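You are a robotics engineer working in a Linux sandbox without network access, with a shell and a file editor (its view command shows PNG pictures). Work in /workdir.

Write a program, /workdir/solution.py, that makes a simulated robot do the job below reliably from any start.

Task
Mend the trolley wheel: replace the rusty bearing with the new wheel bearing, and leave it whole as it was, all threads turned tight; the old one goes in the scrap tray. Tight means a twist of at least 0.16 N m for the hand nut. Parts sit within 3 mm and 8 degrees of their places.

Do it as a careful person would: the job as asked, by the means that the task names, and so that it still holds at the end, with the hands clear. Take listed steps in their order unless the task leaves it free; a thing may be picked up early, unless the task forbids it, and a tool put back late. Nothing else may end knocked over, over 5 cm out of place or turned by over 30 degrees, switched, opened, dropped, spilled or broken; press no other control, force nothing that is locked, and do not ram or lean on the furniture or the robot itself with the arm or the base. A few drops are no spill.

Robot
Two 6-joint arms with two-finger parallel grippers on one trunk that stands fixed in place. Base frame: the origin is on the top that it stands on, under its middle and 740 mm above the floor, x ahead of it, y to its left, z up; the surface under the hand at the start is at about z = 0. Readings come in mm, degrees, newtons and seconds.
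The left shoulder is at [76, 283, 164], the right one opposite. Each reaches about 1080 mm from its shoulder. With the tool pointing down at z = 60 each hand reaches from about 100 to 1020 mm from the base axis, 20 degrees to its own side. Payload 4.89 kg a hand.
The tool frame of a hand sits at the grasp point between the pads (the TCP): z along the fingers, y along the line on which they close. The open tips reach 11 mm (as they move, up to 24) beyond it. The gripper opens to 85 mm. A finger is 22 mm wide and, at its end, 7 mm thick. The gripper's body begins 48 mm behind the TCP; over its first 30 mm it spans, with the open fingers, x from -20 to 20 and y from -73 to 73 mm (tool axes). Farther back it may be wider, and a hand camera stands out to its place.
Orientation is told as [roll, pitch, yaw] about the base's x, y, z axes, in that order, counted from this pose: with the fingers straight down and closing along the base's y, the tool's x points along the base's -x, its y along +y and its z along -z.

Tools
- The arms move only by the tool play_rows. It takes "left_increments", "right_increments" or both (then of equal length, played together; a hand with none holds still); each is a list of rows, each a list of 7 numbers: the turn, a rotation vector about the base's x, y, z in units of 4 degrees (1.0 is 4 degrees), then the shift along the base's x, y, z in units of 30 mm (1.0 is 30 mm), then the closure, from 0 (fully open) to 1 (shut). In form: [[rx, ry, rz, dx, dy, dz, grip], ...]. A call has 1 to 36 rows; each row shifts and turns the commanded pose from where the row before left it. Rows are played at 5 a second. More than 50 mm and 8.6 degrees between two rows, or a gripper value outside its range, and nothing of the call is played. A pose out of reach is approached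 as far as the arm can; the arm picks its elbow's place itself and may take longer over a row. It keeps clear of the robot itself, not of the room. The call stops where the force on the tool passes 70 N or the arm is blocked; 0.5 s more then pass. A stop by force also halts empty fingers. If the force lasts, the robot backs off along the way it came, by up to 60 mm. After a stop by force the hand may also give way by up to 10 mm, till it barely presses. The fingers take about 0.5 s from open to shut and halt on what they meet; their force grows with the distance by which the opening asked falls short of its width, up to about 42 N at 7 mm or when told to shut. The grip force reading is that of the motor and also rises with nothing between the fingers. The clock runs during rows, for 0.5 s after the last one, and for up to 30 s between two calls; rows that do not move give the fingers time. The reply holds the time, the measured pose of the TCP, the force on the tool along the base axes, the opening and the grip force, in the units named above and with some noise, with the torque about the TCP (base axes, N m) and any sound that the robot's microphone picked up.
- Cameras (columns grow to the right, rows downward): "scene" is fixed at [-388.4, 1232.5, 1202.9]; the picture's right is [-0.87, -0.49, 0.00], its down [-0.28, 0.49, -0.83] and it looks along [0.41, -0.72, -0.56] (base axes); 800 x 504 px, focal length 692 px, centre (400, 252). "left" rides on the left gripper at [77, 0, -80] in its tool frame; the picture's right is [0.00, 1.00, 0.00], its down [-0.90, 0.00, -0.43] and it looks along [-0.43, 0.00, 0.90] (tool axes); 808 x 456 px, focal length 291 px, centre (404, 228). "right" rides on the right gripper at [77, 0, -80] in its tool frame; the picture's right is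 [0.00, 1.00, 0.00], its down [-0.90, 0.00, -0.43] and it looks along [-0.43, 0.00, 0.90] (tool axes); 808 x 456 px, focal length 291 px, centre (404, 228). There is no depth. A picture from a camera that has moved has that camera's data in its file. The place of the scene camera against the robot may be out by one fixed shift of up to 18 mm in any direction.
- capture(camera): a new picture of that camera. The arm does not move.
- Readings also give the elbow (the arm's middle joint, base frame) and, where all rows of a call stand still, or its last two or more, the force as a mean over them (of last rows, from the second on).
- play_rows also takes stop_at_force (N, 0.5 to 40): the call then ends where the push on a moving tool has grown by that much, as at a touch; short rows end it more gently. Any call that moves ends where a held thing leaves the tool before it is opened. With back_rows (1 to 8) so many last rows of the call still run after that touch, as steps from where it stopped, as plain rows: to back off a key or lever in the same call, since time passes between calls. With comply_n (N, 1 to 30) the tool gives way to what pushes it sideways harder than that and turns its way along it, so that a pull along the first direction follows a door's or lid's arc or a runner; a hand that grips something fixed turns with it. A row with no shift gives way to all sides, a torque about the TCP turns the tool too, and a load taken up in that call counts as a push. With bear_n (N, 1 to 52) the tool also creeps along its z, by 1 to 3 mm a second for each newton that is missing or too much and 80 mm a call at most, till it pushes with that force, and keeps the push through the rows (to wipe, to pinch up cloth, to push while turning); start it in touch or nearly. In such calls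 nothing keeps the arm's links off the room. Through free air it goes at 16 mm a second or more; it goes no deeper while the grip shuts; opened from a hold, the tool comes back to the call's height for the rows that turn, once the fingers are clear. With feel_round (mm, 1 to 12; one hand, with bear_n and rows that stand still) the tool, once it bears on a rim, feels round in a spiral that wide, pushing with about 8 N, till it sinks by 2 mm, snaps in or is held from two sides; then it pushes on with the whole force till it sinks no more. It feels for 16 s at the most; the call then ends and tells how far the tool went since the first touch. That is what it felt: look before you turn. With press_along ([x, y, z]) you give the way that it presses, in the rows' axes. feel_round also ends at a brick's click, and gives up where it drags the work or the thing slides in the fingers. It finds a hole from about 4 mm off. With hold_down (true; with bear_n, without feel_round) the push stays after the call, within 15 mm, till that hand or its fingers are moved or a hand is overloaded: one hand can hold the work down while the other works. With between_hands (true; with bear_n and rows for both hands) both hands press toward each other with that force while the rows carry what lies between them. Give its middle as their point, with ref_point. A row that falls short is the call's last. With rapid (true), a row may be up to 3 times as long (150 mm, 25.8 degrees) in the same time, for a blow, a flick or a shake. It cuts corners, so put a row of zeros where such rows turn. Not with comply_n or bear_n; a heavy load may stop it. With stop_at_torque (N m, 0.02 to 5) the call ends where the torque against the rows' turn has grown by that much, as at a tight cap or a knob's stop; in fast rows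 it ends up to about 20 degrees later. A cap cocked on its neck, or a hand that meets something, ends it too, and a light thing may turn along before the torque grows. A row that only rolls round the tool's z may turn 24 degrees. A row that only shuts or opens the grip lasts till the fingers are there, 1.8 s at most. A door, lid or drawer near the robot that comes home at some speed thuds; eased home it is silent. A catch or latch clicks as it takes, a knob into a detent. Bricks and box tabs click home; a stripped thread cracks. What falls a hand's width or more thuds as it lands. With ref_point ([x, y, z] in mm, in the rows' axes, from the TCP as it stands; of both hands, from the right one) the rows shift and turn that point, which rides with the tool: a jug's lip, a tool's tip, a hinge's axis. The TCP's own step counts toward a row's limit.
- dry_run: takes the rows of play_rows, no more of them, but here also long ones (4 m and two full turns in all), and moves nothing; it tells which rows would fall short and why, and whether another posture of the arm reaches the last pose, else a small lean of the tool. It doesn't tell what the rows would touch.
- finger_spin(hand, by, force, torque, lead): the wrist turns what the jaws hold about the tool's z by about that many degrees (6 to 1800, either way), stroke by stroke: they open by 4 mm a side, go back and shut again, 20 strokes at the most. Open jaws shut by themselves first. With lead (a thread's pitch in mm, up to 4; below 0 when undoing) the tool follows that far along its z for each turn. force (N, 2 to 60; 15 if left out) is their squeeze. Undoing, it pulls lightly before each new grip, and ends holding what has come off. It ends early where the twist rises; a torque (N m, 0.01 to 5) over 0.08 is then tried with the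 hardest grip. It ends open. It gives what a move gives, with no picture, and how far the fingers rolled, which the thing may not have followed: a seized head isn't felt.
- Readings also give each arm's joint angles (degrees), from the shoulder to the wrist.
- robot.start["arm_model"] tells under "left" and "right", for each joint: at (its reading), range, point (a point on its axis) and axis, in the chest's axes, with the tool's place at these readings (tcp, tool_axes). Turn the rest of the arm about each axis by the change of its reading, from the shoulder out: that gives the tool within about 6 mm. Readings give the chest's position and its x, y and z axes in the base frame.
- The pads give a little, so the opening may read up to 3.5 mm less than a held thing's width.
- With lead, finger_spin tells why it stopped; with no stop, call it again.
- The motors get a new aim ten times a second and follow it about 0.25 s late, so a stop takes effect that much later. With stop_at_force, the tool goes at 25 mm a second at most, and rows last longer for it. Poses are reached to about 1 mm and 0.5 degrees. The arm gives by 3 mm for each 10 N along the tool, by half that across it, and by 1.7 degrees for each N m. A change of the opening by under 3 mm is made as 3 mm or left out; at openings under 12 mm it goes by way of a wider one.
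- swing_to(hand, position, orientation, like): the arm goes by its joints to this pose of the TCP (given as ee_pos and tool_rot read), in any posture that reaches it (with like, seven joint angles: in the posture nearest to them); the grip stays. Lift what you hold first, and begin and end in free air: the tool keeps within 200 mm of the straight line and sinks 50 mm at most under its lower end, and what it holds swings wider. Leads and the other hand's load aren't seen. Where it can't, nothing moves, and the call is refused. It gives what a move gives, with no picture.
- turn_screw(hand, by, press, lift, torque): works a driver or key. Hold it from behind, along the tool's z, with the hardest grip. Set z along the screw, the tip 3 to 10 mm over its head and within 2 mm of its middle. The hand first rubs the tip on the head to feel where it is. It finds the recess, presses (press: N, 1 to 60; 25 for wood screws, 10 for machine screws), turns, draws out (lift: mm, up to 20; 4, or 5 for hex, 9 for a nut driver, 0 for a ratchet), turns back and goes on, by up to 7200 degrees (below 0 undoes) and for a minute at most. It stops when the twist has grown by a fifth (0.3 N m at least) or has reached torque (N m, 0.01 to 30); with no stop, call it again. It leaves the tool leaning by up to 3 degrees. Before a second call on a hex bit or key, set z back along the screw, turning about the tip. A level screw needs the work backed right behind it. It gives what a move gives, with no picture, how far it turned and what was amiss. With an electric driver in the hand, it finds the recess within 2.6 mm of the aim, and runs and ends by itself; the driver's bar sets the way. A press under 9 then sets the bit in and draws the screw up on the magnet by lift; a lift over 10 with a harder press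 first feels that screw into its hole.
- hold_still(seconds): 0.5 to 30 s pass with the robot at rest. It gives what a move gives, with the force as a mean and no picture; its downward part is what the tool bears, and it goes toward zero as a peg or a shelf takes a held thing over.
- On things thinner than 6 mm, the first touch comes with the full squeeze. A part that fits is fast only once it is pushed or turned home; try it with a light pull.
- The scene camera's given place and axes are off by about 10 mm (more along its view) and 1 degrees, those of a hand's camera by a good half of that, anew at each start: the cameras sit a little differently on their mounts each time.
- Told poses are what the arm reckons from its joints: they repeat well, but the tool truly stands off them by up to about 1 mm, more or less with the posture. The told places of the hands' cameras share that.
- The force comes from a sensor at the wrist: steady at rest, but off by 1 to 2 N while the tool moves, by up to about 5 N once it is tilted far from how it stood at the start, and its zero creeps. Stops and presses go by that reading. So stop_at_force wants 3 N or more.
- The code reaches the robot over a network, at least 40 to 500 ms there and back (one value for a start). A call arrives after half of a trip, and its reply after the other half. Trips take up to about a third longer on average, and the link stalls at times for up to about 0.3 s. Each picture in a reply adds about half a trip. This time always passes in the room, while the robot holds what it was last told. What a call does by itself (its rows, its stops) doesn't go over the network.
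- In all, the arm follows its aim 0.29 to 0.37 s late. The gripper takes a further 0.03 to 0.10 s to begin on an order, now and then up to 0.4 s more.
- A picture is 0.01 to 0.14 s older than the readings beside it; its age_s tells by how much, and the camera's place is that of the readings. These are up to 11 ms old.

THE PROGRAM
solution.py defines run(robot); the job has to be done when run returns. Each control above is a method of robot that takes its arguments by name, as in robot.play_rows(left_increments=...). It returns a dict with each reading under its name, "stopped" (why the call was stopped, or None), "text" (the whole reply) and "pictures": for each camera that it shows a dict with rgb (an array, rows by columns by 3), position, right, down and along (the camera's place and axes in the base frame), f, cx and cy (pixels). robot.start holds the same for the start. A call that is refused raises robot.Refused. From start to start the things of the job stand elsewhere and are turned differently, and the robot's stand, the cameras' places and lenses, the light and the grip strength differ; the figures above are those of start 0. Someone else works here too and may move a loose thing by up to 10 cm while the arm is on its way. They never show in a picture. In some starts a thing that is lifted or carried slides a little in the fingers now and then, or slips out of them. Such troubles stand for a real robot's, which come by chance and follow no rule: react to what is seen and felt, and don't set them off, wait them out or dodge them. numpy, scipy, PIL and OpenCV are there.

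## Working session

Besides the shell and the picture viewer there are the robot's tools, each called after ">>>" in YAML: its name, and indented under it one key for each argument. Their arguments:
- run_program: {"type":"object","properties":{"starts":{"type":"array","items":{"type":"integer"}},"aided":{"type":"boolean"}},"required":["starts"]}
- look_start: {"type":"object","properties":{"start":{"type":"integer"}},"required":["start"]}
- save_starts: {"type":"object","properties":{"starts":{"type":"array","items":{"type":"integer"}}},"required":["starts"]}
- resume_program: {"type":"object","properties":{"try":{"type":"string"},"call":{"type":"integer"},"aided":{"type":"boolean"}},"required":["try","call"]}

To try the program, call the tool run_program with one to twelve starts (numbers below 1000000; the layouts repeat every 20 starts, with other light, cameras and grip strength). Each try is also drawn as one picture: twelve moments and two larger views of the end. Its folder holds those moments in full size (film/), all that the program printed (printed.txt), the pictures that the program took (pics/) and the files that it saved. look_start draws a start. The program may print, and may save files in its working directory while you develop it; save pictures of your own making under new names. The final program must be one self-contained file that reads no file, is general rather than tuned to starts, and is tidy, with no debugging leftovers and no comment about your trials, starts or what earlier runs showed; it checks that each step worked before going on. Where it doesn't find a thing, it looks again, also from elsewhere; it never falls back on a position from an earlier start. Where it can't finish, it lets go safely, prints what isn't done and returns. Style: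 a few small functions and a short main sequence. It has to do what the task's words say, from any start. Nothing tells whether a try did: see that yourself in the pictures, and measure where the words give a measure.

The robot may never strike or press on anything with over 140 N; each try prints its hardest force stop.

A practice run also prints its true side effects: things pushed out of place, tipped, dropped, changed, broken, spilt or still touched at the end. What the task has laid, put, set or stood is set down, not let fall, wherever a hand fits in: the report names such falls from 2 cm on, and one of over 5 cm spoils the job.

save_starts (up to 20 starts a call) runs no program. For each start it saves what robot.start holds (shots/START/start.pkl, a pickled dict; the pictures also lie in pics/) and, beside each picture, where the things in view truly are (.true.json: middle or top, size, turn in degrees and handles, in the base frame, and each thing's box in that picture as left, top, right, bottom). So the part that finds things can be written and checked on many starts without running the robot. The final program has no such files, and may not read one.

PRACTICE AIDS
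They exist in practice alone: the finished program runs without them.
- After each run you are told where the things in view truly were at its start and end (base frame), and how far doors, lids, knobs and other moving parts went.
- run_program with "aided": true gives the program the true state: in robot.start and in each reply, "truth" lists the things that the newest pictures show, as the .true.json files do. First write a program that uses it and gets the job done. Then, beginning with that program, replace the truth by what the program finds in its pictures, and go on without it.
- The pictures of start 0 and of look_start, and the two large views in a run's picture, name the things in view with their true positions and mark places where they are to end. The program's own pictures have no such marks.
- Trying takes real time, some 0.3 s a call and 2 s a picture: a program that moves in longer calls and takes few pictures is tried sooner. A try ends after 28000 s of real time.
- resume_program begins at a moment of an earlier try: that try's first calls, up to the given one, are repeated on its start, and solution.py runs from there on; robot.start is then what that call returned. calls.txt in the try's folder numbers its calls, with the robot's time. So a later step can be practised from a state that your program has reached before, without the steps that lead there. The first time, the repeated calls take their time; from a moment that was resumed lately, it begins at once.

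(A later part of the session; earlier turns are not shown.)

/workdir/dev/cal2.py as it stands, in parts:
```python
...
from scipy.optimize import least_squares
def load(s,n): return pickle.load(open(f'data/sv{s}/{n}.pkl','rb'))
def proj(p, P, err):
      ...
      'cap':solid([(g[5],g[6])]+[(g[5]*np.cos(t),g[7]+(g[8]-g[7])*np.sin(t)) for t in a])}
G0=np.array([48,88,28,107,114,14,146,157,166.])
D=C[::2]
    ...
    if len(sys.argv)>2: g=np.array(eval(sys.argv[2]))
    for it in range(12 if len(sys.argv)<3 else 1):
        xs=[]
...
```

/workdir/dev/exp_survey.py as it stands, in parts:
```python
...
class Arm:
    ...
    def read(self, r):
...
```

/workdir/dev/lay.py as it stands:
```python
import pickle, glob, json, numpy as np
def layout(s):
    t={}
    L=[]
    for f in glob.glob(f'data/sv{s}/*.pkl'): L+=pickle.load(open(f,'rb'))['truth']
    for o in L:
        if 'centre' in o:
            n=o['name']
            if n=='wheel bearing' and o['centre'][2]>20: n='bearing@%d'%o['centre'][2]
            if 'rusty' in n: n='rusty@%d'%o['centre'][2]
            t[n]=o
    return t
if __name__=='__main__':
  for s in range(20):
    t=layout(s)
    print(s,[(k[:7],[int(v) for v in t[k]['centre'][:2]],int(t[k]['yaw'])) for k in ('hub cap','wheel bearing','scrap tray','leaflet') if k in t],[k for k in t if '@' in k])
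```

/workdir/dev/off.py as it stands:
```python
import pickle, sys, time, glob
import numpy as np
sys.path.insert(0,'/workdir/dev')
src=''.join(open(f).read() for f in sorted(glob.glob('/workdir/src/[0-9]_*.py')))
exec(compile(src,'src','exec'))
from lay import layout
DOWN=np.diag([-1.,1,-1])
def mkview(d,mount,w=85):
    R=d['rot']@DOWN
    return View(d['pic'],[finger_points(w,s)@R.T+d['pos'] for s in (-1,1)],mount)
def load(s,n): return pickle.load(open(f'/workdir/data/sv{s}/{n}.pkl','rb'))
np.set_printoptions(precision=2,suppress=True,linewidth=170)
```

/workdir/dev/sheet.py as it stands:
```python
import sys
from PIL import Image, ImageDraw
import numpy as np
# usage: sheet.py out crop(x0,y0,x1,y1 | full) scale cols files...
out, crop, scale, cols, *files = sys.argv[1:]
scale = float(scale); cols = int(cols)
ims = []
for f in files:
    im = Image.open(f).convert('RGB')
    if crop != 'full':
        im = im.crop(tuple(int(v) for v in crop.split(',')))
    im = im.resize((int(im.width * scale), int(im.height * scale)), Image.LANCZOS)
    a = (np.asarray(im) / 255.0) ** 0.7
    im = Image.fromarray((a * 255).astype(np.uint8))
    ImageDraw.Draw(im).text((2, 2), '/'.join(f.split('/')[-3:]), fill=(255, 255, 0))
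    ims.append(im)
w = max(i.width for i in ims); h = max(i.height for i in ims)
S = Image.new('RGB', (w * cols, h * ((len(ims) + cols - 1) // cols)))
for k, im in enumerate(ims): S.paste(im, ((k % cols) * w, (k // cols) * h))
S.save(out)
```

>>> run_program:
  starts: [0,10]
  aided: true

```text
start 0: the program ran to its end; ended at 507 s after 277 calls; force stops 0; side effects: none; picture: runs/017_start0/film.png
truly, at the start (base frame, mm): wheel bearing middle [109.0, 22.0, 10.0], turned 177.0 degrees; thread guard middle [254.0, 82.0, 113.0], turned -90.0 degrees; spoked wheel middle [254.0, 82.0, 72.0], turned -90.0 degrees; hand nut middle [254.0, 82.0, 135.0], turned -90.0 degrees; hub cap middle [254.0, 82.0, 156.0], turned -90.0 degrees; light switch rocker middle [636.0, 600.0, 453.0], turned to 7.0 degrees (shut -7.0, open 7.0); leaflet middle [497.0, 33.0, 133.0], turned -87.0 degrees
truly, at the end (base frame, mm): wheel bearing middle [366.0, -97.0, 10.0], turned -92.0 degrees; thread guard middle [412.0, -263.0, 6.0], turned -46.0 degrees; spoked wheel middle [255.0, 81.0, 72.0], turned -90.0 degrees; axle collar middle [329.0, 220.0, 5.0], turned -75.0 degrees; hand nut middle [382.0, 316.0, 8.0], turned -164.0 degrees; hub cap middle [209.0, -71.0, 10.0], turned -75.0 degrees; rusty bearing middle [280.0, -179.0, 14.0], turned -76.0 degrees; scrap tray top [282.0, -180.0, 4.0], turned 27.0 degrees; scrap tray middle [282.0, -180.0, 15.0], turned 27.0 degrees; leaflet middle [497.0, 33.0, 133.0], turned -87.0 degrees; light switch rocker middle [636.0, 600.0, 453.0], turned to 7.0 degrees (shut -7.0, open 7.0)
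truly, parts that move: light switch rocker turns from -7 (shut) to 7 (open) degrees: 7 at the start, 7 to 7 on the way, 7 at the end
0.1] w 28.8 F [0.0, 0.4, -2.9]
== scrap() t 369.9 call 200
      held 205 rusty bearing in tool [ 8.   1.8 26.3] tilt 0
   spot_tray() -> True [ 282.7 -185.3   26.7]
   feel_to([ 281.8 -187.5   27.8  -33.   105. ],3) -> True [ 282.4 -187.7   39.6  -33.1  105.3] w 28.8 F [0.6, 0.6, -0.1]
== fetch(new bearing) t 384.4 call 210
   spot_part(new bearing) -> True (array([108.9,  19.2]), 'wheel bearing', 'err', array([ 0.4, -1.2]), 0)
   feel_to([108.9  12.1  35.8 -33.   90. ],4) -> False [109.2  11.4  35.4 -33.   90.3] w 42.9 F [0.5, 1.1, -1.3]
   close_on(new bearing) -> None [109.1  11.5  35.6 -33.   90.4] w 28.8 F [0.0, 1.1, -0.2]
== put_on(new bearing) t 397.7 call 219
      held 224 wheel bearing in tool [ 6.3  0.9 27.2] tilt 0
   feel_to([253.3  73.   64.8 -33.   90. ],6) -> True [254.2  71.7 134.5 -32.6  89.8] w 28.8 F [2.3, -2.8, -4.3]
   feel_to([254.2  71.7  64.8 -33.   90. ],6) -> True [254.2  71.9  72.6 -33.1  90.1] w 28.8 F [2.4, -2.5, -1.2]
== fetch(spacer) t 426.4 call 230
   spot_part(spacer) -> True (array([126.9, -89.3]), 'spacer tube', 'err', array([ 1.4, -0.7]), 0)
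   feel_to([133.9 -96.3  38.5 -33.  135. ],4) -> False [133.7 -96.4  38.1 -33.  135.4] w 36.1 F [-0.4, 1.1, 0.0]
   close_on(spacer) -> None [133.8 -96.4  38.2 -33.  135.3] w 22.0 F [-0.4, 0.7, 0.2]
== put_on(spacer) t 441.8 call 240
      held 245 spacer tube in tool [ 3.5  0.5 24.3] tilt 0
   feel_to([254.   70.   86.5 -33.   90. ],6) -> True [254.1  70.4  94.6 -33.   89.9] w 22.0 F [1.2, 1.1, -0.1]
== fetch(wheel) t 457.5 call 249
   spot_part(wheel) -> True (array([ 511.4, -372.7]), 'spoked wheel', 'err', array([-0.1, -0.1]), 0)
   feel_to([ 511.4 -372.7   68.6    0.     0. ],4) -> False [ 511.3 -373.    67.9    0.3    0. ] w 58.1 F [0.2, -0.3, -0.1]
   close_on(wheel) -> None [ 511.2 -372.8   68.     0.3    0. ] w 44.0 F [0.4, -0.4, -0.1]
== put_on(wheel) t 474.5 call 259
      held 264 spoked wheel in tool [-0.1 -1.2 41.5] tilt 1
   feel_to([253.3  80.8 105.6   0.    0. ],6) -> True [254.1  81.1 113.1  -0.3   0. ] w 44.0 F [0.6, 0.2, -1.9]
== fetch(upper bearing) t 493.7 call 268
   spot_part(upper bearing) -> True (array([343.5, -45.2]), 'wheel bearing', 'err', array([-1. ,  0.4]), 180)
   feel_to([343.5 -45.2  35.9   0.    0. ],4) -> False [343.  -45.4  36.   -0.2   0. ] w 52.4 F [0.2, -0.7, 0.0]
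  !! fetch(upper bearing) the fingers did not get the upper bearing [343.  -45.3  35.9  -0.3   0. ] 28.4
Not done: the fingers did not get the upper bearing
end t 507.3 calls 277

start 10: the program ran to its end; ended at 772 s after 427 calls; force stops 0; side effects: none; picture: runs/017_start10/film.png
truly, at the start (base frame, mm): wheel bearing middle [341.0, 115.0, 10.0], turned -78.0 degrees; thread guard middle [254.0, 82.0, 113.0], turned -90.0 degrees; spoked wheel middle [254.0, 82.0, 72.0], turned -90.0 degrees; axle collar middle [254.0, 82.0, 123.0], turned -90.0 degrees; hand nut middle [254.0, 82.0, 135.0], turned -90.0 degrees; hub cap middle [254.0, 82.0, 156.0], turned -90.0 degrees; leaflet middle [480.0, 48.0, 133.0], turned -91.0 degrees
truly, at the end (base frame, mm): wheel bearing middle [254.0, 82.0, 47.0], turned 87.0 degrees; thread guard middle [254.0, 82.0, 113.0], turned -120.0 degrees; spoked wheel middle [254.0, 81.0, 72.0], turned -90.0 degrees; hand nut middle [254.0, 82.0, 135.0], turned -157.0 degrees; hub cap middle [254.0, 82.0, 156.0], turned -90.0 degrees; rusty bearing middle [200.0, -177.0, 14.0], turned 15.0 degrees; scrap tray top [198.0, -177.0, 4.0], turned -78.0 degrees; leaflet middle [480.0, 48.0, 133.0], turned -91.0 degrees; scrap tray middle [198.0, -177.0, 15.0], turned -78.0 degrees
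0.7 q 166 T 0.04 w 38.9 Fz -0.5
   roll(332.1) -> False z 161.5 q -166 T 0.01 w 52.1 Fz -0.3
   close_on(hand nut) -> None [253.9  81.5 161.    0.4 220.1] w 38.9 F [-2.3, 2.6, 0.1]
   roll(-331.8,-1.6129166666666666,10) -> False z 159.5 q 166 T 0.04 w 38.9 Fz 0.0
   roll(331.9) -> False z 161.0 q -166 T 0.01 w 51.3 Fz 0.5
   close_on(hand nut) -> None [253.9  81.5 159.6   0.  220.3] w 38.9 F [-3.2, 3.7, 0.8]
   roll(-332.0,-1.613888888888889,10) -> False z 158.0 q 165 T 0.03 w 38.9 Fz -0.1
   roll(331.8) -> False z 158.4 q -166 T 0.00 w 51.3 Fz 0.2
   close_on(hand nut) -> None [253.6  81.2 157.9   0.1 220.3] w 38.9 F [-4.4, 4.4, 1.0]
   roll(-332.0,-1.613888888888889,10) -> False z 156.3 q 166 T 0.02 w 38.9 Fz 0.2
   roll(331.8) -> False z 157.7 q -166 T 0.01 w 51.3 Fz 0.1
   close_on(hand nut) -> None [253.3  81.1 156.3   0.1 220.4] w 38.9 F [-5.9, 5.7, 1.1]
   roll(-332.2,-1.614861111111111,10) -> False z 154.6 q 166 T 0.04 w 38.9 Fz 0.1
   roll(332.1) -> False z 155.1 q -166 T 0.01 w 51.3 Fz 0.2
   close_on(hand nut) -> None [253.4  81.4 154.9  -0.1 220.4] w 38.9 F [-4.1, 4.7, 1.2]
   roll(-332.0,-1.613888888888889,10) -> False z 153.3 q 166 T 0.04 w 38.9 Fz 0.0
   roll(331.7) -> False z 154.6 q -166 T 0.00 w 51.3 Fz -0.3
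   close_on(hand nut) -> None [253.7  81.1 154.    0.1 220.1] w 38.9 F [-4.0, 4.5, 0.8]
      >> 400 stopped in row 6 (right hand): the torque grew by the amount asked; the commanded pose is now the measured one
   roll(-331.9,-1.6134027777777775,10) -> True z 153.9 q -119 T 0.11 w 38.9 Fz -0.2
   roll(-2.5) -> False z 153.9 q -117 T 0.12 w 38.9 Fz -0.3
   roll(-2.5) -> False z 153.9 q -114 T 0.16 w 38.9 Fz 0.1
   roll(-2.5) -> False z 153.9 q -112 T 0.19 w 38.9 Fz -0.1
   roll(-2.5) -> False z 153.9 q -109 T 0.21 w 38.9 Fz 0.3
   roll(-2.5) -> False z 153.8 q -107 T 0.23 w 38.9 Fz -0.2
   roll(-2.5) -> False z 153.8 q -105 T 0.26 w 38.9 Fz 0.5
== fetch(hub cap) t 744.2 call 409
   spot_part(hub cap) -> True (array([161.1, -50.1]), 'hub cap', 'err', array([ 0.3, -0.3]), 0)
   feel_to([161.1 -50.1  26.9   0.    0. ],4) -> False [161.1 -50.3  27.3  -0.1   0.3] w 42.4 F [-0.3, 0.7, 0.1]
   close_on(hub cap) -> None [161.  -50.4  27.3  -0.1   0.3] w 28.1 F [0.0, 0.9, 0.3]
== put_on(hub cap) t 759.7 call 418
      held 423 hub cap in tool [ 0.3 -1.6 17.6] tilt 0
      >> 424 heard: snap
   feel_to([255.   79.9 164.4   0.    0. ],16) -> True [255.3  81.7 172.4  -0.3   0.4] w 28.1 F [1.2, 6.2, 0.6]
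The wheel is mended.
end t 771.3 calls 427
```

```bash
cd /workdir; cut -c1-200 runs/017_start0/printed.txt | head -100; ls runs/017_start0/pics | grep right.png | tr '\n' ' '
```

```text
   spot_tray() -> True [ 280.  -180.7   26.7]
   spot_part(new bearing) -> True (array([108.,  20.]), 'wheel bearing', 'err', array([-1., -2.]), 0)
   get_bearings() -> None (array([253.5,  80.4]), array([-0.5, -1.6,  0. ]), 'level', np.float64(-0.08), 'mount', array([ 0. , -0.4,  8.6, -0.2,  0.3, -0.2]), 'bracket', array([253.5,  80.4,   1.5]), 
== take_off(hub cap) t 38.5 call 29
   feel_to([253.5  80.4 172.4   0.    0. ],4) -> False [253.2  79.7 172.5   0.1  -0.3] w 42.5 F [0.0, -0.2, 0.0]
      >> 36 heard: pop
   close_on(hub cap) -> None [253.2  80.7 173.   -0.2   0.1] w 27.9 F [-0.6, 4.2, 1.4]
   feel_to([253.5  80.4 193.9  -0.2   0.1],20) -> False [253.7  79.5 193.1  -0.2   0. ] w 27.9 F [-0.1, 0.1, -0.5]
== park() t 57.9 call 37
   feel_to([208.  -72.   14.9   0.   15. ],3) -> True [208.2 -71.3  26.9  -0.1  14.9] w 27.9 F [0.0, 0.2, 1.1]
   spot_part(hub cap) -> True (array([208.6, -72.7]), 'hub cap', 'err', array([ 0.1, -0.1]), 0)
== take_off(hand nut) t 69.5 call 45
   feel_to([253.5  80.4 153.2   0.    0. ],4) -> False [253.6  80.3 153.3  -0.2   0.3] w 53.9 F [0.4, 0.3, 0.2]
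   close_on(hand nut) -> None [253.6  82.  154.   -0.1   0. ] w 40.0 F [-0.1, 7.6, 0.3]
   roll(-111.5) -> False z 153.4 q 166 T 0.01 w 51.9 Fz -0.3
   close_on(hand nut) -> None [ 253.9   80.2  153.8   -0.2 -111.6] w 39.6 F [1.9, -0.7, 0.8]
   roll(332,1.613888888888889) -> False z 155.4 q -166 T 0.03 w 38.5 Fz 0.5
   feel_to([252.8  80.5 162.4  -0.1 220.2],4) -> True [252.8  80.5 155.4  -0.1 220.3] w 38.5 F [0.3, 0.8, -0.1]
   roll(-332.0) -> False z 155.2 q 166 T 0.00 w 51.9 Fz -0.4
   close_on(hand nut) -> None [ 253.8   80.6  155.5    0.3 -111.5] w 38.7 F [1.2, -0.5, 0.9]
   roll(332,1.613888888888889) -> False z 157.1 q -166 T 0.03 w 38.7 Fz 2.6
   feel_to([253.4  81.1 164.1   0.1 220.3],4) -> True [253.4  81.1 157.2   0.1 220.5] w 38.7 F [0.3, -0.2, 0.2]
   roll(-331.9) -> False z 157.1 q 166 T 0.00 w 51.9 Fz 0.0
   close_on(hand nut) -> None [ 253.9   80.6  157.3    0.2 -111.5] w 39.2 F [0.8, -0.3, 0.5]
   roll(332,1.613888888888889) -> False z 158.9 q -166 T 0.03 w 38.7 Fz 2.2
   feel_to([253.4  81.3 165.9  -0.1 220.3],4) -> True [253.4  81.4 158.9  -0.1 220.5] w 38.7 F [0.8, 0.2, -0.4]
   roll(-332.0) -> False z 158.7 q 166 T 0.00 w 51.9 Fz -0.6
   close_on(hand nut) -> None [ 253.7   80.6  159.     0.1 -111.5] w 39.2 F [-1.1, -0.5, 2.6]
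   roll(332,1.613888888888889) -> False z 160.5 q -166 T 0.03 w 38.7 Fz 2.8
   feel_to([253.7  81.4 167.5   0.  220.5],4) -> True [253.7  81.4 160.5   0.  220.8] w 38.7 F [1.2, 1.1, 0.0]
   roll(-331.8) -> False z 160.4 q 166 T 0.01 w 51.9 Fz -0.1
   close_on(hand nut) -> None [ 253.8   80.5  160.7   -0.2 -111.4] w 39.2 F [2.3, -0.8, 0.2]
   roll(332,1.613888888888889) -> False z 162.3 q -166 T 0.03 w 38.7 Fz 2.2
   feel_to([253.5  80.9 169.3  -0.2 220.2],4) -> True [253.5  80.9 162.3  -0.2 220.5] w 38.7 F [0.7, 0.8, -0.4]
   roll(-332.1) -> False z 161.8 q 166 T 0.01 w 51.9 Fz 0.0
   close_on(hand nut) -> None [ 254.    81.1  162.    -0.1 -111.6] w 39.2 F [2.5, -1.1, 0.9]
   roll(332,1.613888888888889) -> False z 163.7 q -166 T 0.04 w 38.7 Fz -0.5
   feel_to([253.8  81.6 170.7  -0.2 220.3],4) -> True [253.8  81.6 163.7  -0.2 220.5] w 38.7 F [-0.1, 0.3, -0.5]
   roll(-332.1) -> False z 163.2 q 166 T 0.00 w 51.9 Fz -0.2
   close_on(hand nut) -> None [ 253.6   79.7  163.6    0.3 -111.6] w 39.2 F [-0.3, -0.4, 0.5]
   roll(332,1.613888888888889) -> False z 164.6 q -166 T 0.00 w 38.7 Fz -0.2
   feel_to([253.6  80.5 171.6   0.1 220. ],4) -> False [253.5  80.2 171.    0.1 220.1] w 38.7 F [-0.6, 2.9, -2.4]
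   feel_to([253.5  80.4 192.2   0.1 220.1],14) -> False [253.7  80.  193.1   0.1 220. ] w 38.7 F [-0.2, 0.1, -1.4]
== park() t 178.9 call 96
   feel_to([384.  316.   13.2   0.    0. ],3) -> True [384.2 315.9  26.3   0.1   0. ] w 38.7 F [0.2, 0.4, 1.0]
   spot_part(hand nut) -> True (array([381.1, 314.7]), 'hand nut', 'err', array([-0.4,  0.3]), 0)
== take_off(axle collar) t 195.3 call 104
   feel_to([253.5  80.4 144.    0.    0. ],4) -> False [252.8  81.2 143.8   0.    0. ] w 40.0 F [0.0, 0.0, -0.2]
   close_on(axle collar) -> None [252.9  81.5 143.9  -0.1   0. ] w 26.0 F [0.4, 2.1, 0.3]
   feel_to([253.5  80.4 193.   -0.1   0. ],14) -> False [253.6  79.5 192.7  -0.1   0. ] w 26.0 F [0.3, -0.1, -0.8]
== park() t 211.6 call 113
   feel_to([328. 220.  14.   0.  15.],3) -> True [328.2 219.8  26.   -0.2  15.1] w 26.0 F [0.1, 0.1, 1.0]
   spot_part(axle collar) -> True (array([327.7, 218.4]), 'axle collar', 'err', array([-0.7, -0. ]), 0)
== take_off(thread guard) t 223.2 call 121
   feel_to([253.5  80.4 128.4   0.    0. ],4) -> False [252.7  80.4 128.   -0.2  -0.1] w 70.0 F [-0.1, 0.0, 0.3]
   close_on(thread guard) -> None [253.4  81.3 128.7  -0.2   0.4] w 56.1 F [-0.7, 2.5, 1.8]
   feel_to([253.5  80.4 188.4  -0.2   0.4],14) -> False [253.6  79.7 186.9  -0.2   0.4] w 56.1 F [0.0, -0.2, -0.7]
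== park() t 239.6 call 130
   feel_to([ 412.  -264.     9.4    0.    45. ],3) -> True [ 411.4 -264.3   21.6    0.    45.2] w 56.1 F [0.8, 0.3, 1.1]
   spot_part(thread guard) -> True (array([ 411.4, -265.3]), 'thread guard', 'err', array([-0.1, -0.7]), 0)
== take_off(upper bearing) t 252.7 call 138
   feel_to([253.5  80.4 123.9   0.    0. ],4) -> False [254.2  80.1 123.8   0.    0. ] w 51.9 F [0.2, -0.2, -0.1]
   close_on(upper bearing) -> None [254.2  81.1 124.4   0.    0. ] w 38.1 F [0.0, 3.5, 0.8]
   feel_to([253.5  80.4 202.9   0.    0. ],14) -> False [253.   79.3 202.5   0.1   0. ] w 38.1 F [0.0, -0.1, -1.2]
== park() t 271.2 call 147
   feel_to([344.  -44.   23.9   0.    0. ],3) -> True [344.8 -43.9  36.   -0.1   0. ] w 38.1 F [-0.2, 0.2, 0.4]
   spot_part(upper bearing) -> True (array([343.6, -45.1]), 'wheel bearing', 'err', array([-0.9,  0.5]), 180)
== take_off(wheel) t 282.9 call 155
   feel_to([253.5  80.4 113.6   0.    0. ],4) -> False [254.3  80.2 113.4  -0.1   0. ] w 58.1 F [0.1, 0.2, 0.1]
   close_on(wheel) -> None [254.2  80.3 113.6  -0.1   0. ] w 44.0 F [0.0, 0.8, 1.1]
   feel_to([253.5  80.4 235.6  -0.1   0. ],14) -> False [252.9  79.5 235.6  -0.1   0. ] w 44.0 F [0.2, -0.2, -2.6]
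== park() t 301.7 call 164
   feel_to([ 512.  -372.    56.6    0.     0. ],3) -> True [ 511.8 -371.3   68.6    0.     0. ] w 44.0 F [0.5, -0.1, -1.7]
   spot_part(wheel) -> True (array([ 511.5, -372.6]), 'spoked wheel', 'err', array([0., 0.]), 0)
== take_off(spacer) t 316.3 call 172
   feel_to([253.5  70.6  94.5 -33.   90. ],4) -> False [253.3  70.5  94.8 -32.9  90. ] w 36.3 F [0.6, 0.8, -1.4]
   close_on(spacer) -> None [253.8  70.3  94.9 -32.9  90. ] w 22.0 F [2.7, 0.4, -0.8]
   feel_to([253.5  70.6 205.5 -32.9  90. ],14) -> False [253.2  70.9 205.4 -32.9  90. ] w 22.0 F [1.1, 0.7, -2.4]
== park() t 337.2 call 181
      dry: right hand would fall short: row 16, 17, 18, 19, 20 (row 16: the arm would meet the robot's body; short by 4.0 mm and 0.0 degrees; no clear posture re
      dry: right hand would fall short: row 26, 27, 28, 29, 30 (row 26: the arm would meet the robot's body; short by 4.0 mm and 0.0 degrees; no clear posture re
   feel_to([135.  -95.   26.5 -33.  135. ],3) -> True [134.8 -95.2  38.6 -32.9 135. ] w 22.0 F [-0.3, 1.1, 0.5]
   spot_part(spacer) -> True (array([126.7, -89.5]), 'spacer tube', 'err', array([ 1.2, -0.9]), 0)
== take_off(rusty bearing) t 349.8 call 191
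   feel_to([253.5  73.3  72.8 -33.   90. ],4) -> False [253.2  73.1  73.  -33.1  90. ] w 42.9 F [0.5, 0.8, -1.3]
   close_on(rusty bearing) -> None [253.7  73.1  73.2 -33.2  90. ] w 28.8 F [3.4, 1.1, -0.3]
   feel_to([253.5  73.3 202.8 -33.2  90. ],14) -> False [253.2  73.3 202.7 -33.1  90.1] w 28.8 F [0.0, 0.4, -2.9]
== scrap() t 369.9 call 200
      held 205 rusty bearing in tool [ 8.   1.8 26.3] tilt 0
   spot_tray() -> True [ 282.7 -185.3   26.7]
   feel_to([ 281.8 -187.5   27.8  -33.   105. ],3) -> True [ 282.4 -187.7   39.6  -33.1  105.3] w 28.8 F [0.6, 0.6, -0.1]
== fetch(new bearing) t 384.4 call 210
   spot_part(new bearing) -> True (array([108.9,  19.2]), 'wheel bearing', 'err', array([ 0.4, -1.2]), 0)
   feel_to([108.9  12.1  35.8 -33.   90. ],4) -> False [109.2  11.4  35.4 -33.   90.3] w 42.9 F [0.5, 1.1, -1.3]
   close_on(new bearing) -> None [109.1  11.5  35.6 -33.   90.4] w 28.8 F [0.0, 1.1, -0.2]
== put_on(new bearing) t 397.7 call 219
      held 224 wheel bearing in tool [ 6.3  0.9 27.2] tilt 0
   feel_to([253.3  73.   64.8 -33.   90. ],6) -> True [254.2  71.7 134.5 -32.6  89.8] w 28.8 F [2.3, -2.8, -4.3]
   feel_to([254.2  71.7  64.8 -33.   90. ],6) -> True [254.2  71.9  72.6 -33.1  90.1] w 28.8 F [2.4, -2.5, -1.2]
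== fetch(spacer) t 426.4 call 230
000_right.png 006_right.png 008_right.png 011_right.png 014_right.png 017_right.png 021_right.png 024_right.png 028_right.png 031_right.png 035_right.png 056_right.png 131_right.png 150_right.png 170_right.png 189_right.png 207_right.png 228_right.png 244_right.png 249_right.png 254_right.png 264_right.png 271_right.png 277_right.png 287_right.png 291_right.png 297_right.png 307_right.png 312_right.png 318_right.png 
```

```bash
cd /workdir; python3 dev/sheet.py /tmp/a.png 200,40,610,400 0.75 6 $(ls runs/017_start0/pics/*right.png | tail -n +12)
```

```text
(no output)
```

View /tmp/a.png

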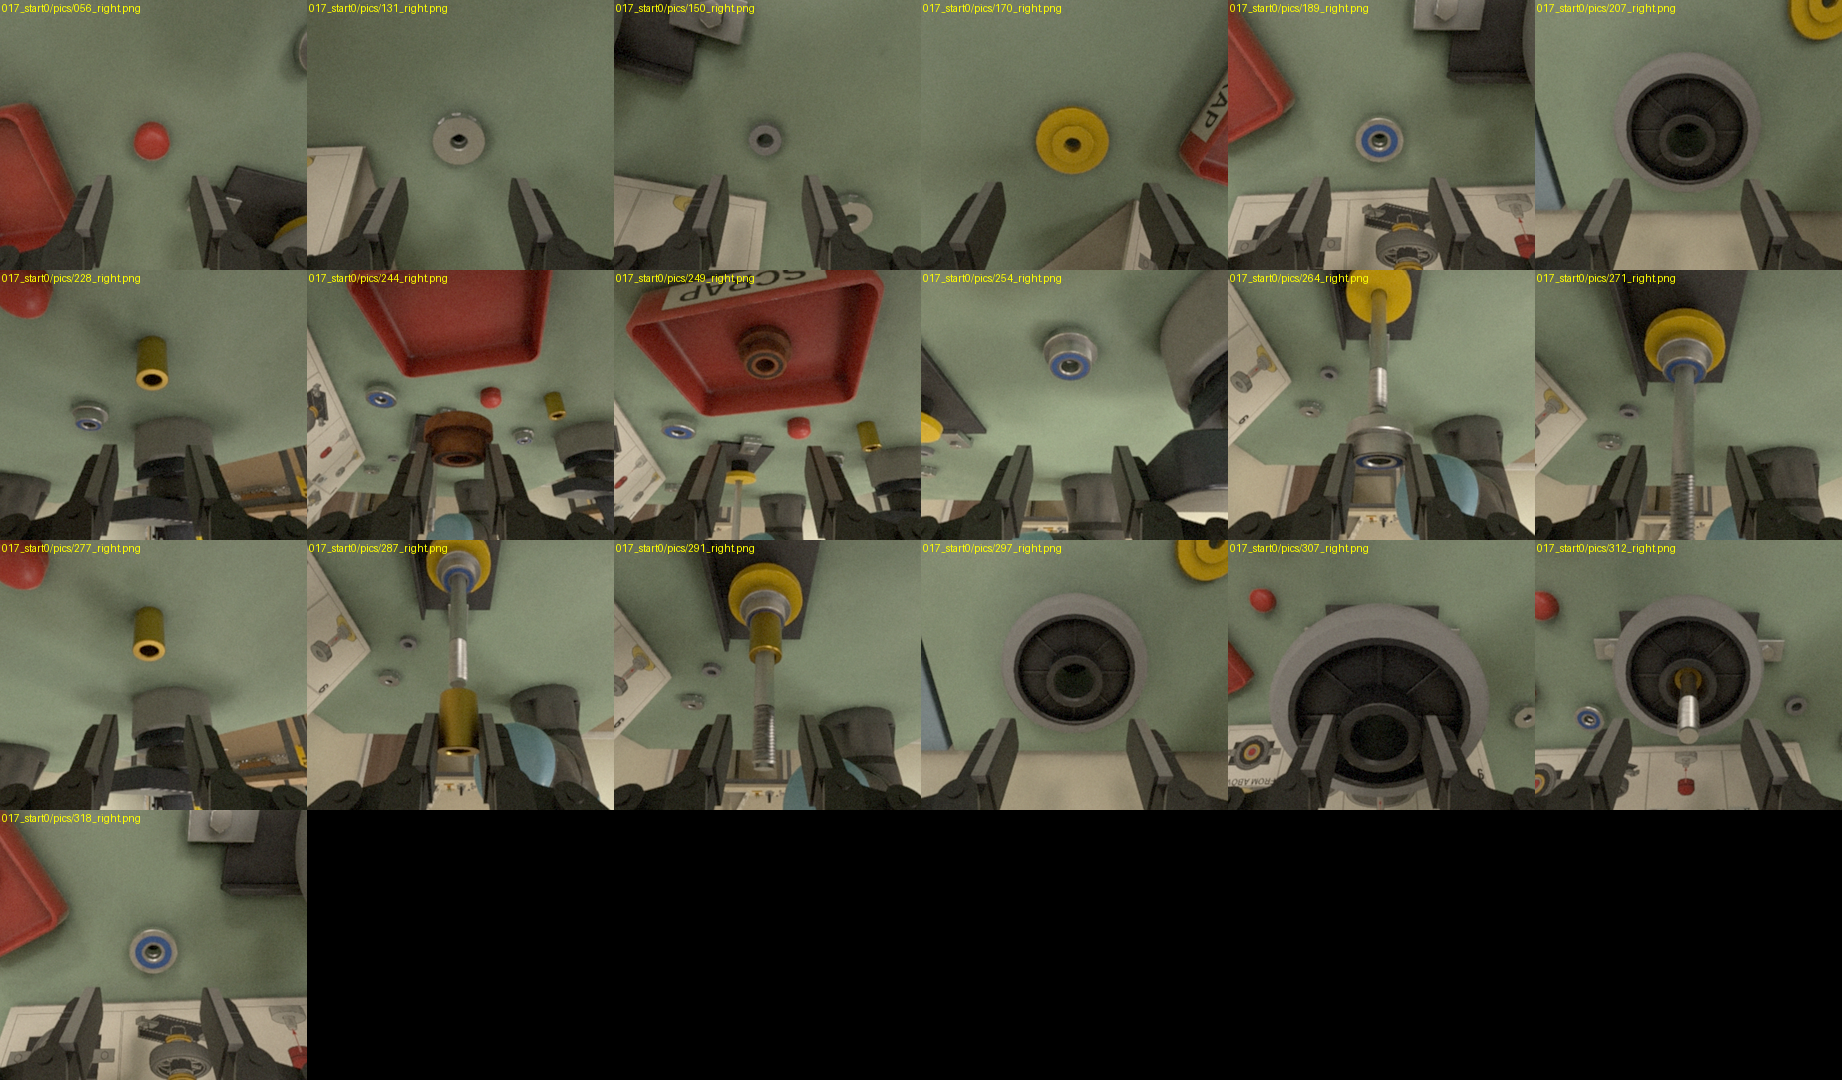

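```bash
cd /workdir && cat > /tmp/t.py <<'E'
exec(open('/workdir/dev/off.py').read())
for s in (0,1,6,14):
    A=[];B=[]
    for n in 's0 s1 c0 c1 c2 c3 c4 c5'.split():
        d=load(s,n); R=d['rot']@DOWN; p=d['pic']
        ax=np.array([p['right'],p['down'],p['along']])@R
        print(s,n,'tool',R.T@(p['position']-d['pos']),'base',p['position']-d['pos']-R@[77,0,-80],(ax.ravel()*57.3))
        A.append(np.c_[R,np.eye(3)]);B.append(p['position']-d['pos'])
    print(np.linalg.lstsq(np.vstack(A),np.concatenate(B),rcond=None)[:2])
E
python3 /tmp/t.py
```

```text
0 s0 tool [ 77.48  -1.12 -78.81] base [-0.94 -1.12 -0.88] [ -0.09  57.3    0.08 -51.75  -0.05 -24.6  -24.6   -0.11  51.75]
0 s1 tool [ 77.25  -1.21 -79.1 ] base [-0.61 -1.22 -0.71] [ -0.02  57.3   -0.16 -51.73  -0.09 -24.65 -24.65   0.15  51.73]
0 c0 tool [ 78.13  -1.67 -77.96] base [-1.14 -1.67 -2.03] [ -0.01  57.3   -0.11 -51.64  -0.06 -24.83 -24.83   0.1   51.64]
0 c1 tool [ 77.9   -1.54 -78.8 ] base [-0.9  -1.53 -1.2 ] [ -0.02  57.3   -0.03 -51.68  -0.03 -24.74 -24.74   0.02  51.68]
0 c2 tool [ 77.7   -0.76 -79.3 ] base [-0.7  -0.76 -0.7 ] [ -0.02  57.3    0.17 -51.68   0.06 -24.74 -24.74  -0.16  51.68]
0 c3 tool [ 78.27   0.88 -79.79] base [-1.09 -0.68 -0.88] [ -0.03  57.3    0.   -51.7   -0.03 -24.7  -24.7   -0.02  51.7 ]
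0 c4 tool [ 76.75   1.54 -78.86] base [-0.76 -1.37 -1.13] [ -0.07  57.3   -0.02 -51.72  -0.08 -24.65 -24.66  -0.01  51.72]
0 c5 tool [ 76.55   1.28 -79.41] base [-0.87 -1.04 -0.6 ] [ -0.01  57.3   -0.13 -51.73  -0.06 -24.64 -24.65   0.11  51.72]
(array([ 76.97,   0.01, -79.64,  -0.86,  -1.21,  -0.67]), array([2.5]))
1 s0 tool [ 75.43  -1.34 -79.78] base [ 1.33 -1.35 -0.86] [ -0.01  57.3    0.08 -51.79   0.02 -24.51 -24.51  -0.08  51.79]
1 s1 tool [ 75.5   -1.26 -79.49] base [ 1.14 -1.26 -1.09] [ -0.07  57.3   -0.12 -51.77  -0.11 -24.57 -24.56   0.08  51.77]
1 c0 tool [ 76.18  -1.47 -79.03] base [ 0.82 -1.47 -0.97] [ -0.07  57.3   -0.04 -51.71  -0.07 -24.68 -24.68   0.    51.71]
1 c1 tool [ 76.18  -1.16 -78.7 ] base [ 0.82 -1.17 -1.3 ] [ -0.08  57.3   -0.03 -51.71  -0.09 -24.68 -24.68  -0.02  51.71]
1 c2 tool [ 76.05  -1.24 -79.28] base [ 0.96 -1.23 -0.73] [ -0.08  57.3    0.03 -51.75  -0.06 -24.61 -24.6   -0.06  51.75]
1 c3 tool [ 78.22  -1.11 -79.75] base [ 0.85 -1.15 -0.86] [ -0.09  57.3   -0.05 -51.72  -0.1  -24.67 -24.67   0.    51.72]
1 c4 tool [ 78.07   1.2  -79.  ] base [ 0.6 -1.5 -1. ] [ -0.05  57.3    0.01 -51.71  -0.04 -24.68 -24.69  -0.03  51.71]
1 c5 tool [ 78.32   0.73 -79.1 ] base [ 0.99 -1.14 -0.9 ] [ -0.01  57.3   -0.05 -51.7   -0.04 -24.7  -24.7    0.04  51.7 ]
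(array([ 76.89,   0.02, -80.27,   0.88,  -1.29,  -1.22]), array([0.57]))
6 s0 tool [ 76.8   -1.64 -79.23] base [-0.14 -1.64 -0.78] [  0.03  57.3   -0.04 -51.75   0.01 -24.6  -24.6    0.05  51.75]
6 s1 tool [ 76.93  -1.88 -79.27] base [-0.24 -1.88 -0.68] [  0.    57.3   -0.08 -51.76  -0.03 -24.58 -24.58   0.07  51.76]
6 c0 tool [ 77.55  -1.69 -78.47] base [-0.56 -1.69 -1.54] [  0.06  57.3   -0.02 -51.72   0.05 -24.66 -24.66   0.05  51.72]
6 c1 tool [ 77.59  -1.57 -79.21] base [-0.6  -1.56 -0.8 ] [  0.05  57.3   -0.03 -51.73   0.03 -24.65 -24.65   0.05  51.73]
6 c2 tool [ 77.11  -0.98 -79.51] base [-0.1  -0.97 -0.5 ] [  0.    57.3    0.23 -51.75   0.1  -24.58 -24.58  -0.21  51.75]
6 c3 tool [ 78.76   0.46 -79.76] base [-0.79 -1.18 -1.17] [ -0.01  57.3   -0.02 -51.71  -0.02 -24.68 -24.67   0.02  51.72]
6 c4 tool [ 76.68   1.45 -79.24] base [-0.79 -1.25 -0.77] [ -0.    57.3    0.05 -51.71   0.02 -24.69 -24.69  -0.05  51.71]
6 c5 tool [ 76.82   1.31 -79.17] base [-0.63 -1.16 -0.83] [ -0.01  57.3   -0.06 -51.69  -0.04 -24.73 -24.74   0.05  51.69]
(array([ 76.83,  -0.11, -80.34,  -0.6 ,  -1.38,  -1.2 ]), array([1.67]))
14 s0 tool [ 75.21   0.66 -79.81] base [ 1.54  0.66 -0.92] [  0.    57.3    0.09 -51.8    0.05 -24.5  -24.5   -0.09  51.79]
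14 s1 tool [ 75.52   0.36 -80.14] base [ 1.4   0.37 -0.51] [ -0.03  57.3   -0.17 -51.76  -0.1  -24.59 -24.59   0.14  51.76]
14 c0 tool [ 75.71   0.47 -78.7 ] base [ 1.28  0.47 -1.3 ] [ -0.01  57.3   -0.07 -51.72  -0.03 -24.65 -24.65   0.05  51.72]
14 c1 tool [ 76.2    0.76 -79.  ] base [ 0.8   0.75 -1.  ] [ -0.    57.3   -0.01 -51.71  -0.   -24.68 -24.68   0.01  51.71]
14 c2 tool [ 75.72   0.27 -79.36] base [ 1.28  0.28 -0.63] [  0.    57.3    0.08 -51.69   0.03 -24.73 -24.73  -0.08  51.69]
14 c3 tool [ 76.45  -0.97 -79.2 ] base [ 1.17  0.61 -0.37] [  0.05  57.3    0.04 -51.75   0.06 -24.61 -24.61  -0.01  51.75]
14 c4 tool [ 77.7   -0.46 -79.2 ] base [ 0.81  0.19 -0.8 ] [ -0.    57.3   -0.   -51.72  -0.   -24.67 -24.67  -0.    51.71]
14 c5 tool [ 77.81  -0.82 -79.79] base [ 1.04  0.5  -0.2 ] [  0.05  57.3   -0.02 -51.71   0.04 -24.7  -24.7    0.04  51.7 ]
(array([ 76.84,   0.09, -80.14,   1.11,   0.42,  -0.84]), array([1.42]))
```

```bash
cd /workdir && python3 - <<'E'
s=open('dev/cal2.py').read()
s=s.replace("def load(s,n): return pickle.load(open(f'data/sv{s}/{n}.pkl','rb'))","""import functools
def load0(s,n): return pickle.load(open(f'data/sv{s}/{n}.pkl','rb'))
@functools.cache
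def gap(s):
    return np.median([d['pic']['position']-d['pos']-d['rot']@np.diag([-1,1,-1])@[77,0,-80] for d in [load0(s,n) for n in 's0 s1 c1 c2 c3 c4 c5'.split()]],0)
def load(s,n):
    d=load0(s,n); d['pic']['position']=d['pic']['position']-gap(s); return d""")
s=s.replace("G0=np.array([48,88,28,107,114,14,146,157,166.])","G0=np.array([49.69, 86.24, 28.37, 107.22, 113.46, 13.65, 145.33, 159.11, 165.43])").replace("range(12 if","range(8 if")
s+="    print(np.array([gap(s) for s in range(20)]).T)\n"
open('dev/cal2.py','w').write(s)
E
python3 dev/cal2.py c0,c1,c2,c3,c4,c5 | tail -28
```

```text
[49.71, 86.74, 28.46, 107.73, 113.0, 13.78, 145.76, 158.22, 166.68]
[49.71, 86.76, 28.45, 107.75, 113.07, 13.78, 145.78, 158.28, 166.69]
[49.71, 86.78, 28.45, 107.76, 113.13, 13.77, 145.81, 158.35, 166.7]
[49.71, 86.79, 28.44, 107.78, 113.19, 13.77, 145.83, 158.4, 166.71]
[49.71, 86.81, 28.44, 107.79, 113.25, 13.76, 145.85, 158.46, 166.72]
[ 0.15 -0.71  9.07 -0.23  0.28 -0.28] [ 0.39 -0.32] 0.39 1.1
[ 4.11  4.72 -6.52 -0.42 -0.41  0.47] [-0.68 -0.56] 0.32 1.12
[ 3.05 -3.63 -6.8   0.16  0.35  0.13] [-0.23  0.  ] 0.28 0.84
[-4.1  -3.87 -4.33  0.    0.    0.57] [-0.15 -0.22] 0.28 0.81
[-1.72  2.99 -7.89  0.1  -0.03  0.54] [0.04 0.07] 0.41 1.19
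[-3.75 -5.56  2.91 -0.95 -0.08 -0.04] [0.16 0.28] 0.37 1.06
[-3.75 -1.69 -0.43  0.22 -0.1   0.15] [-0.96  0.03] 0.29 0.84
[-1.75 -3.65 -0.23  0.27  0.11 -0.17] [-0.3 -0.3] 0.25 1.02
[-4.4  -0.53  0.58 -0.4   0.38 -0.09] [ 0.28 -0.3 ] 0.26 0.99
[-1.46  1.35 -6.14 -0.11  0.22  0.11] [0.17 0.26] 0.3 0.99
[-3.52  1.56  0.27  0.41  0.11  0.17] [ 0.12 -0.25] 0.24 0.82
[-0.58 -3.97 -3.15 -0.67  0.29  0.6 ] [0.15 0.03] 0.29 0.88
[-8.66 -0.01  1.5   0.21  0.05  0.09] [-0.41 -0.2 ] 0.3 1.02
[ 5.38  4.88 -2.58 -0.76  0.11  0.14] [ 0.33 -0.21] 0.26 0.85
[ 1.6  -1.05 -0.61 -0.24  0.    0.04] [0.41 0.51] 0.39 1.08
[-1.24 -2.49 -5.88  0.05  0.74 -0.43] [-0.46 -0.17] 0.3 0.91
[-0.07  0.99  1.39 -0.09  0.11  0.18] [-0.17  0.4 ] 0.36 1.02
[ 0.26  4.36  4.05 -0.15  0.22 -0.01] [-0.5  -0.76] 0.33 0.91
[-1.31 -5.41 -8.11  0.25 -0.44 -0.24] [-0.48  0.34] 0.35 0.96
[-4.38  2.19  4.48 -0.25  0.37  0.58] [-0.59  0.37] 0.36 0.93
[[-0.87  0.96  0.89  1.59 -0.22  0.94 -0.6   1.36 -1.01 -1.39  0.53 -0.14 -0.34 -1.12  1.17  1.07  0.05  1.46 -1.01 -0.22]
 [-1.12 -1.23  0.89 -0.44  1.19  0.7  -1.25  0.32 -1.42  0.46 -1.47 -1.05 -1.   -0.37  0.5   0.54  1.41  0.75  0.81 -1.06]
 [-0.88 -0.9  -0.61 -0.87 -0.87 -0.7  -0.78 -0.87 -0.97 -0.9  -1.01 -0.83 -0.71 -0.81 -0.63 -0.61 -0.96 -1.07 -0.97 -0.57]]
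```

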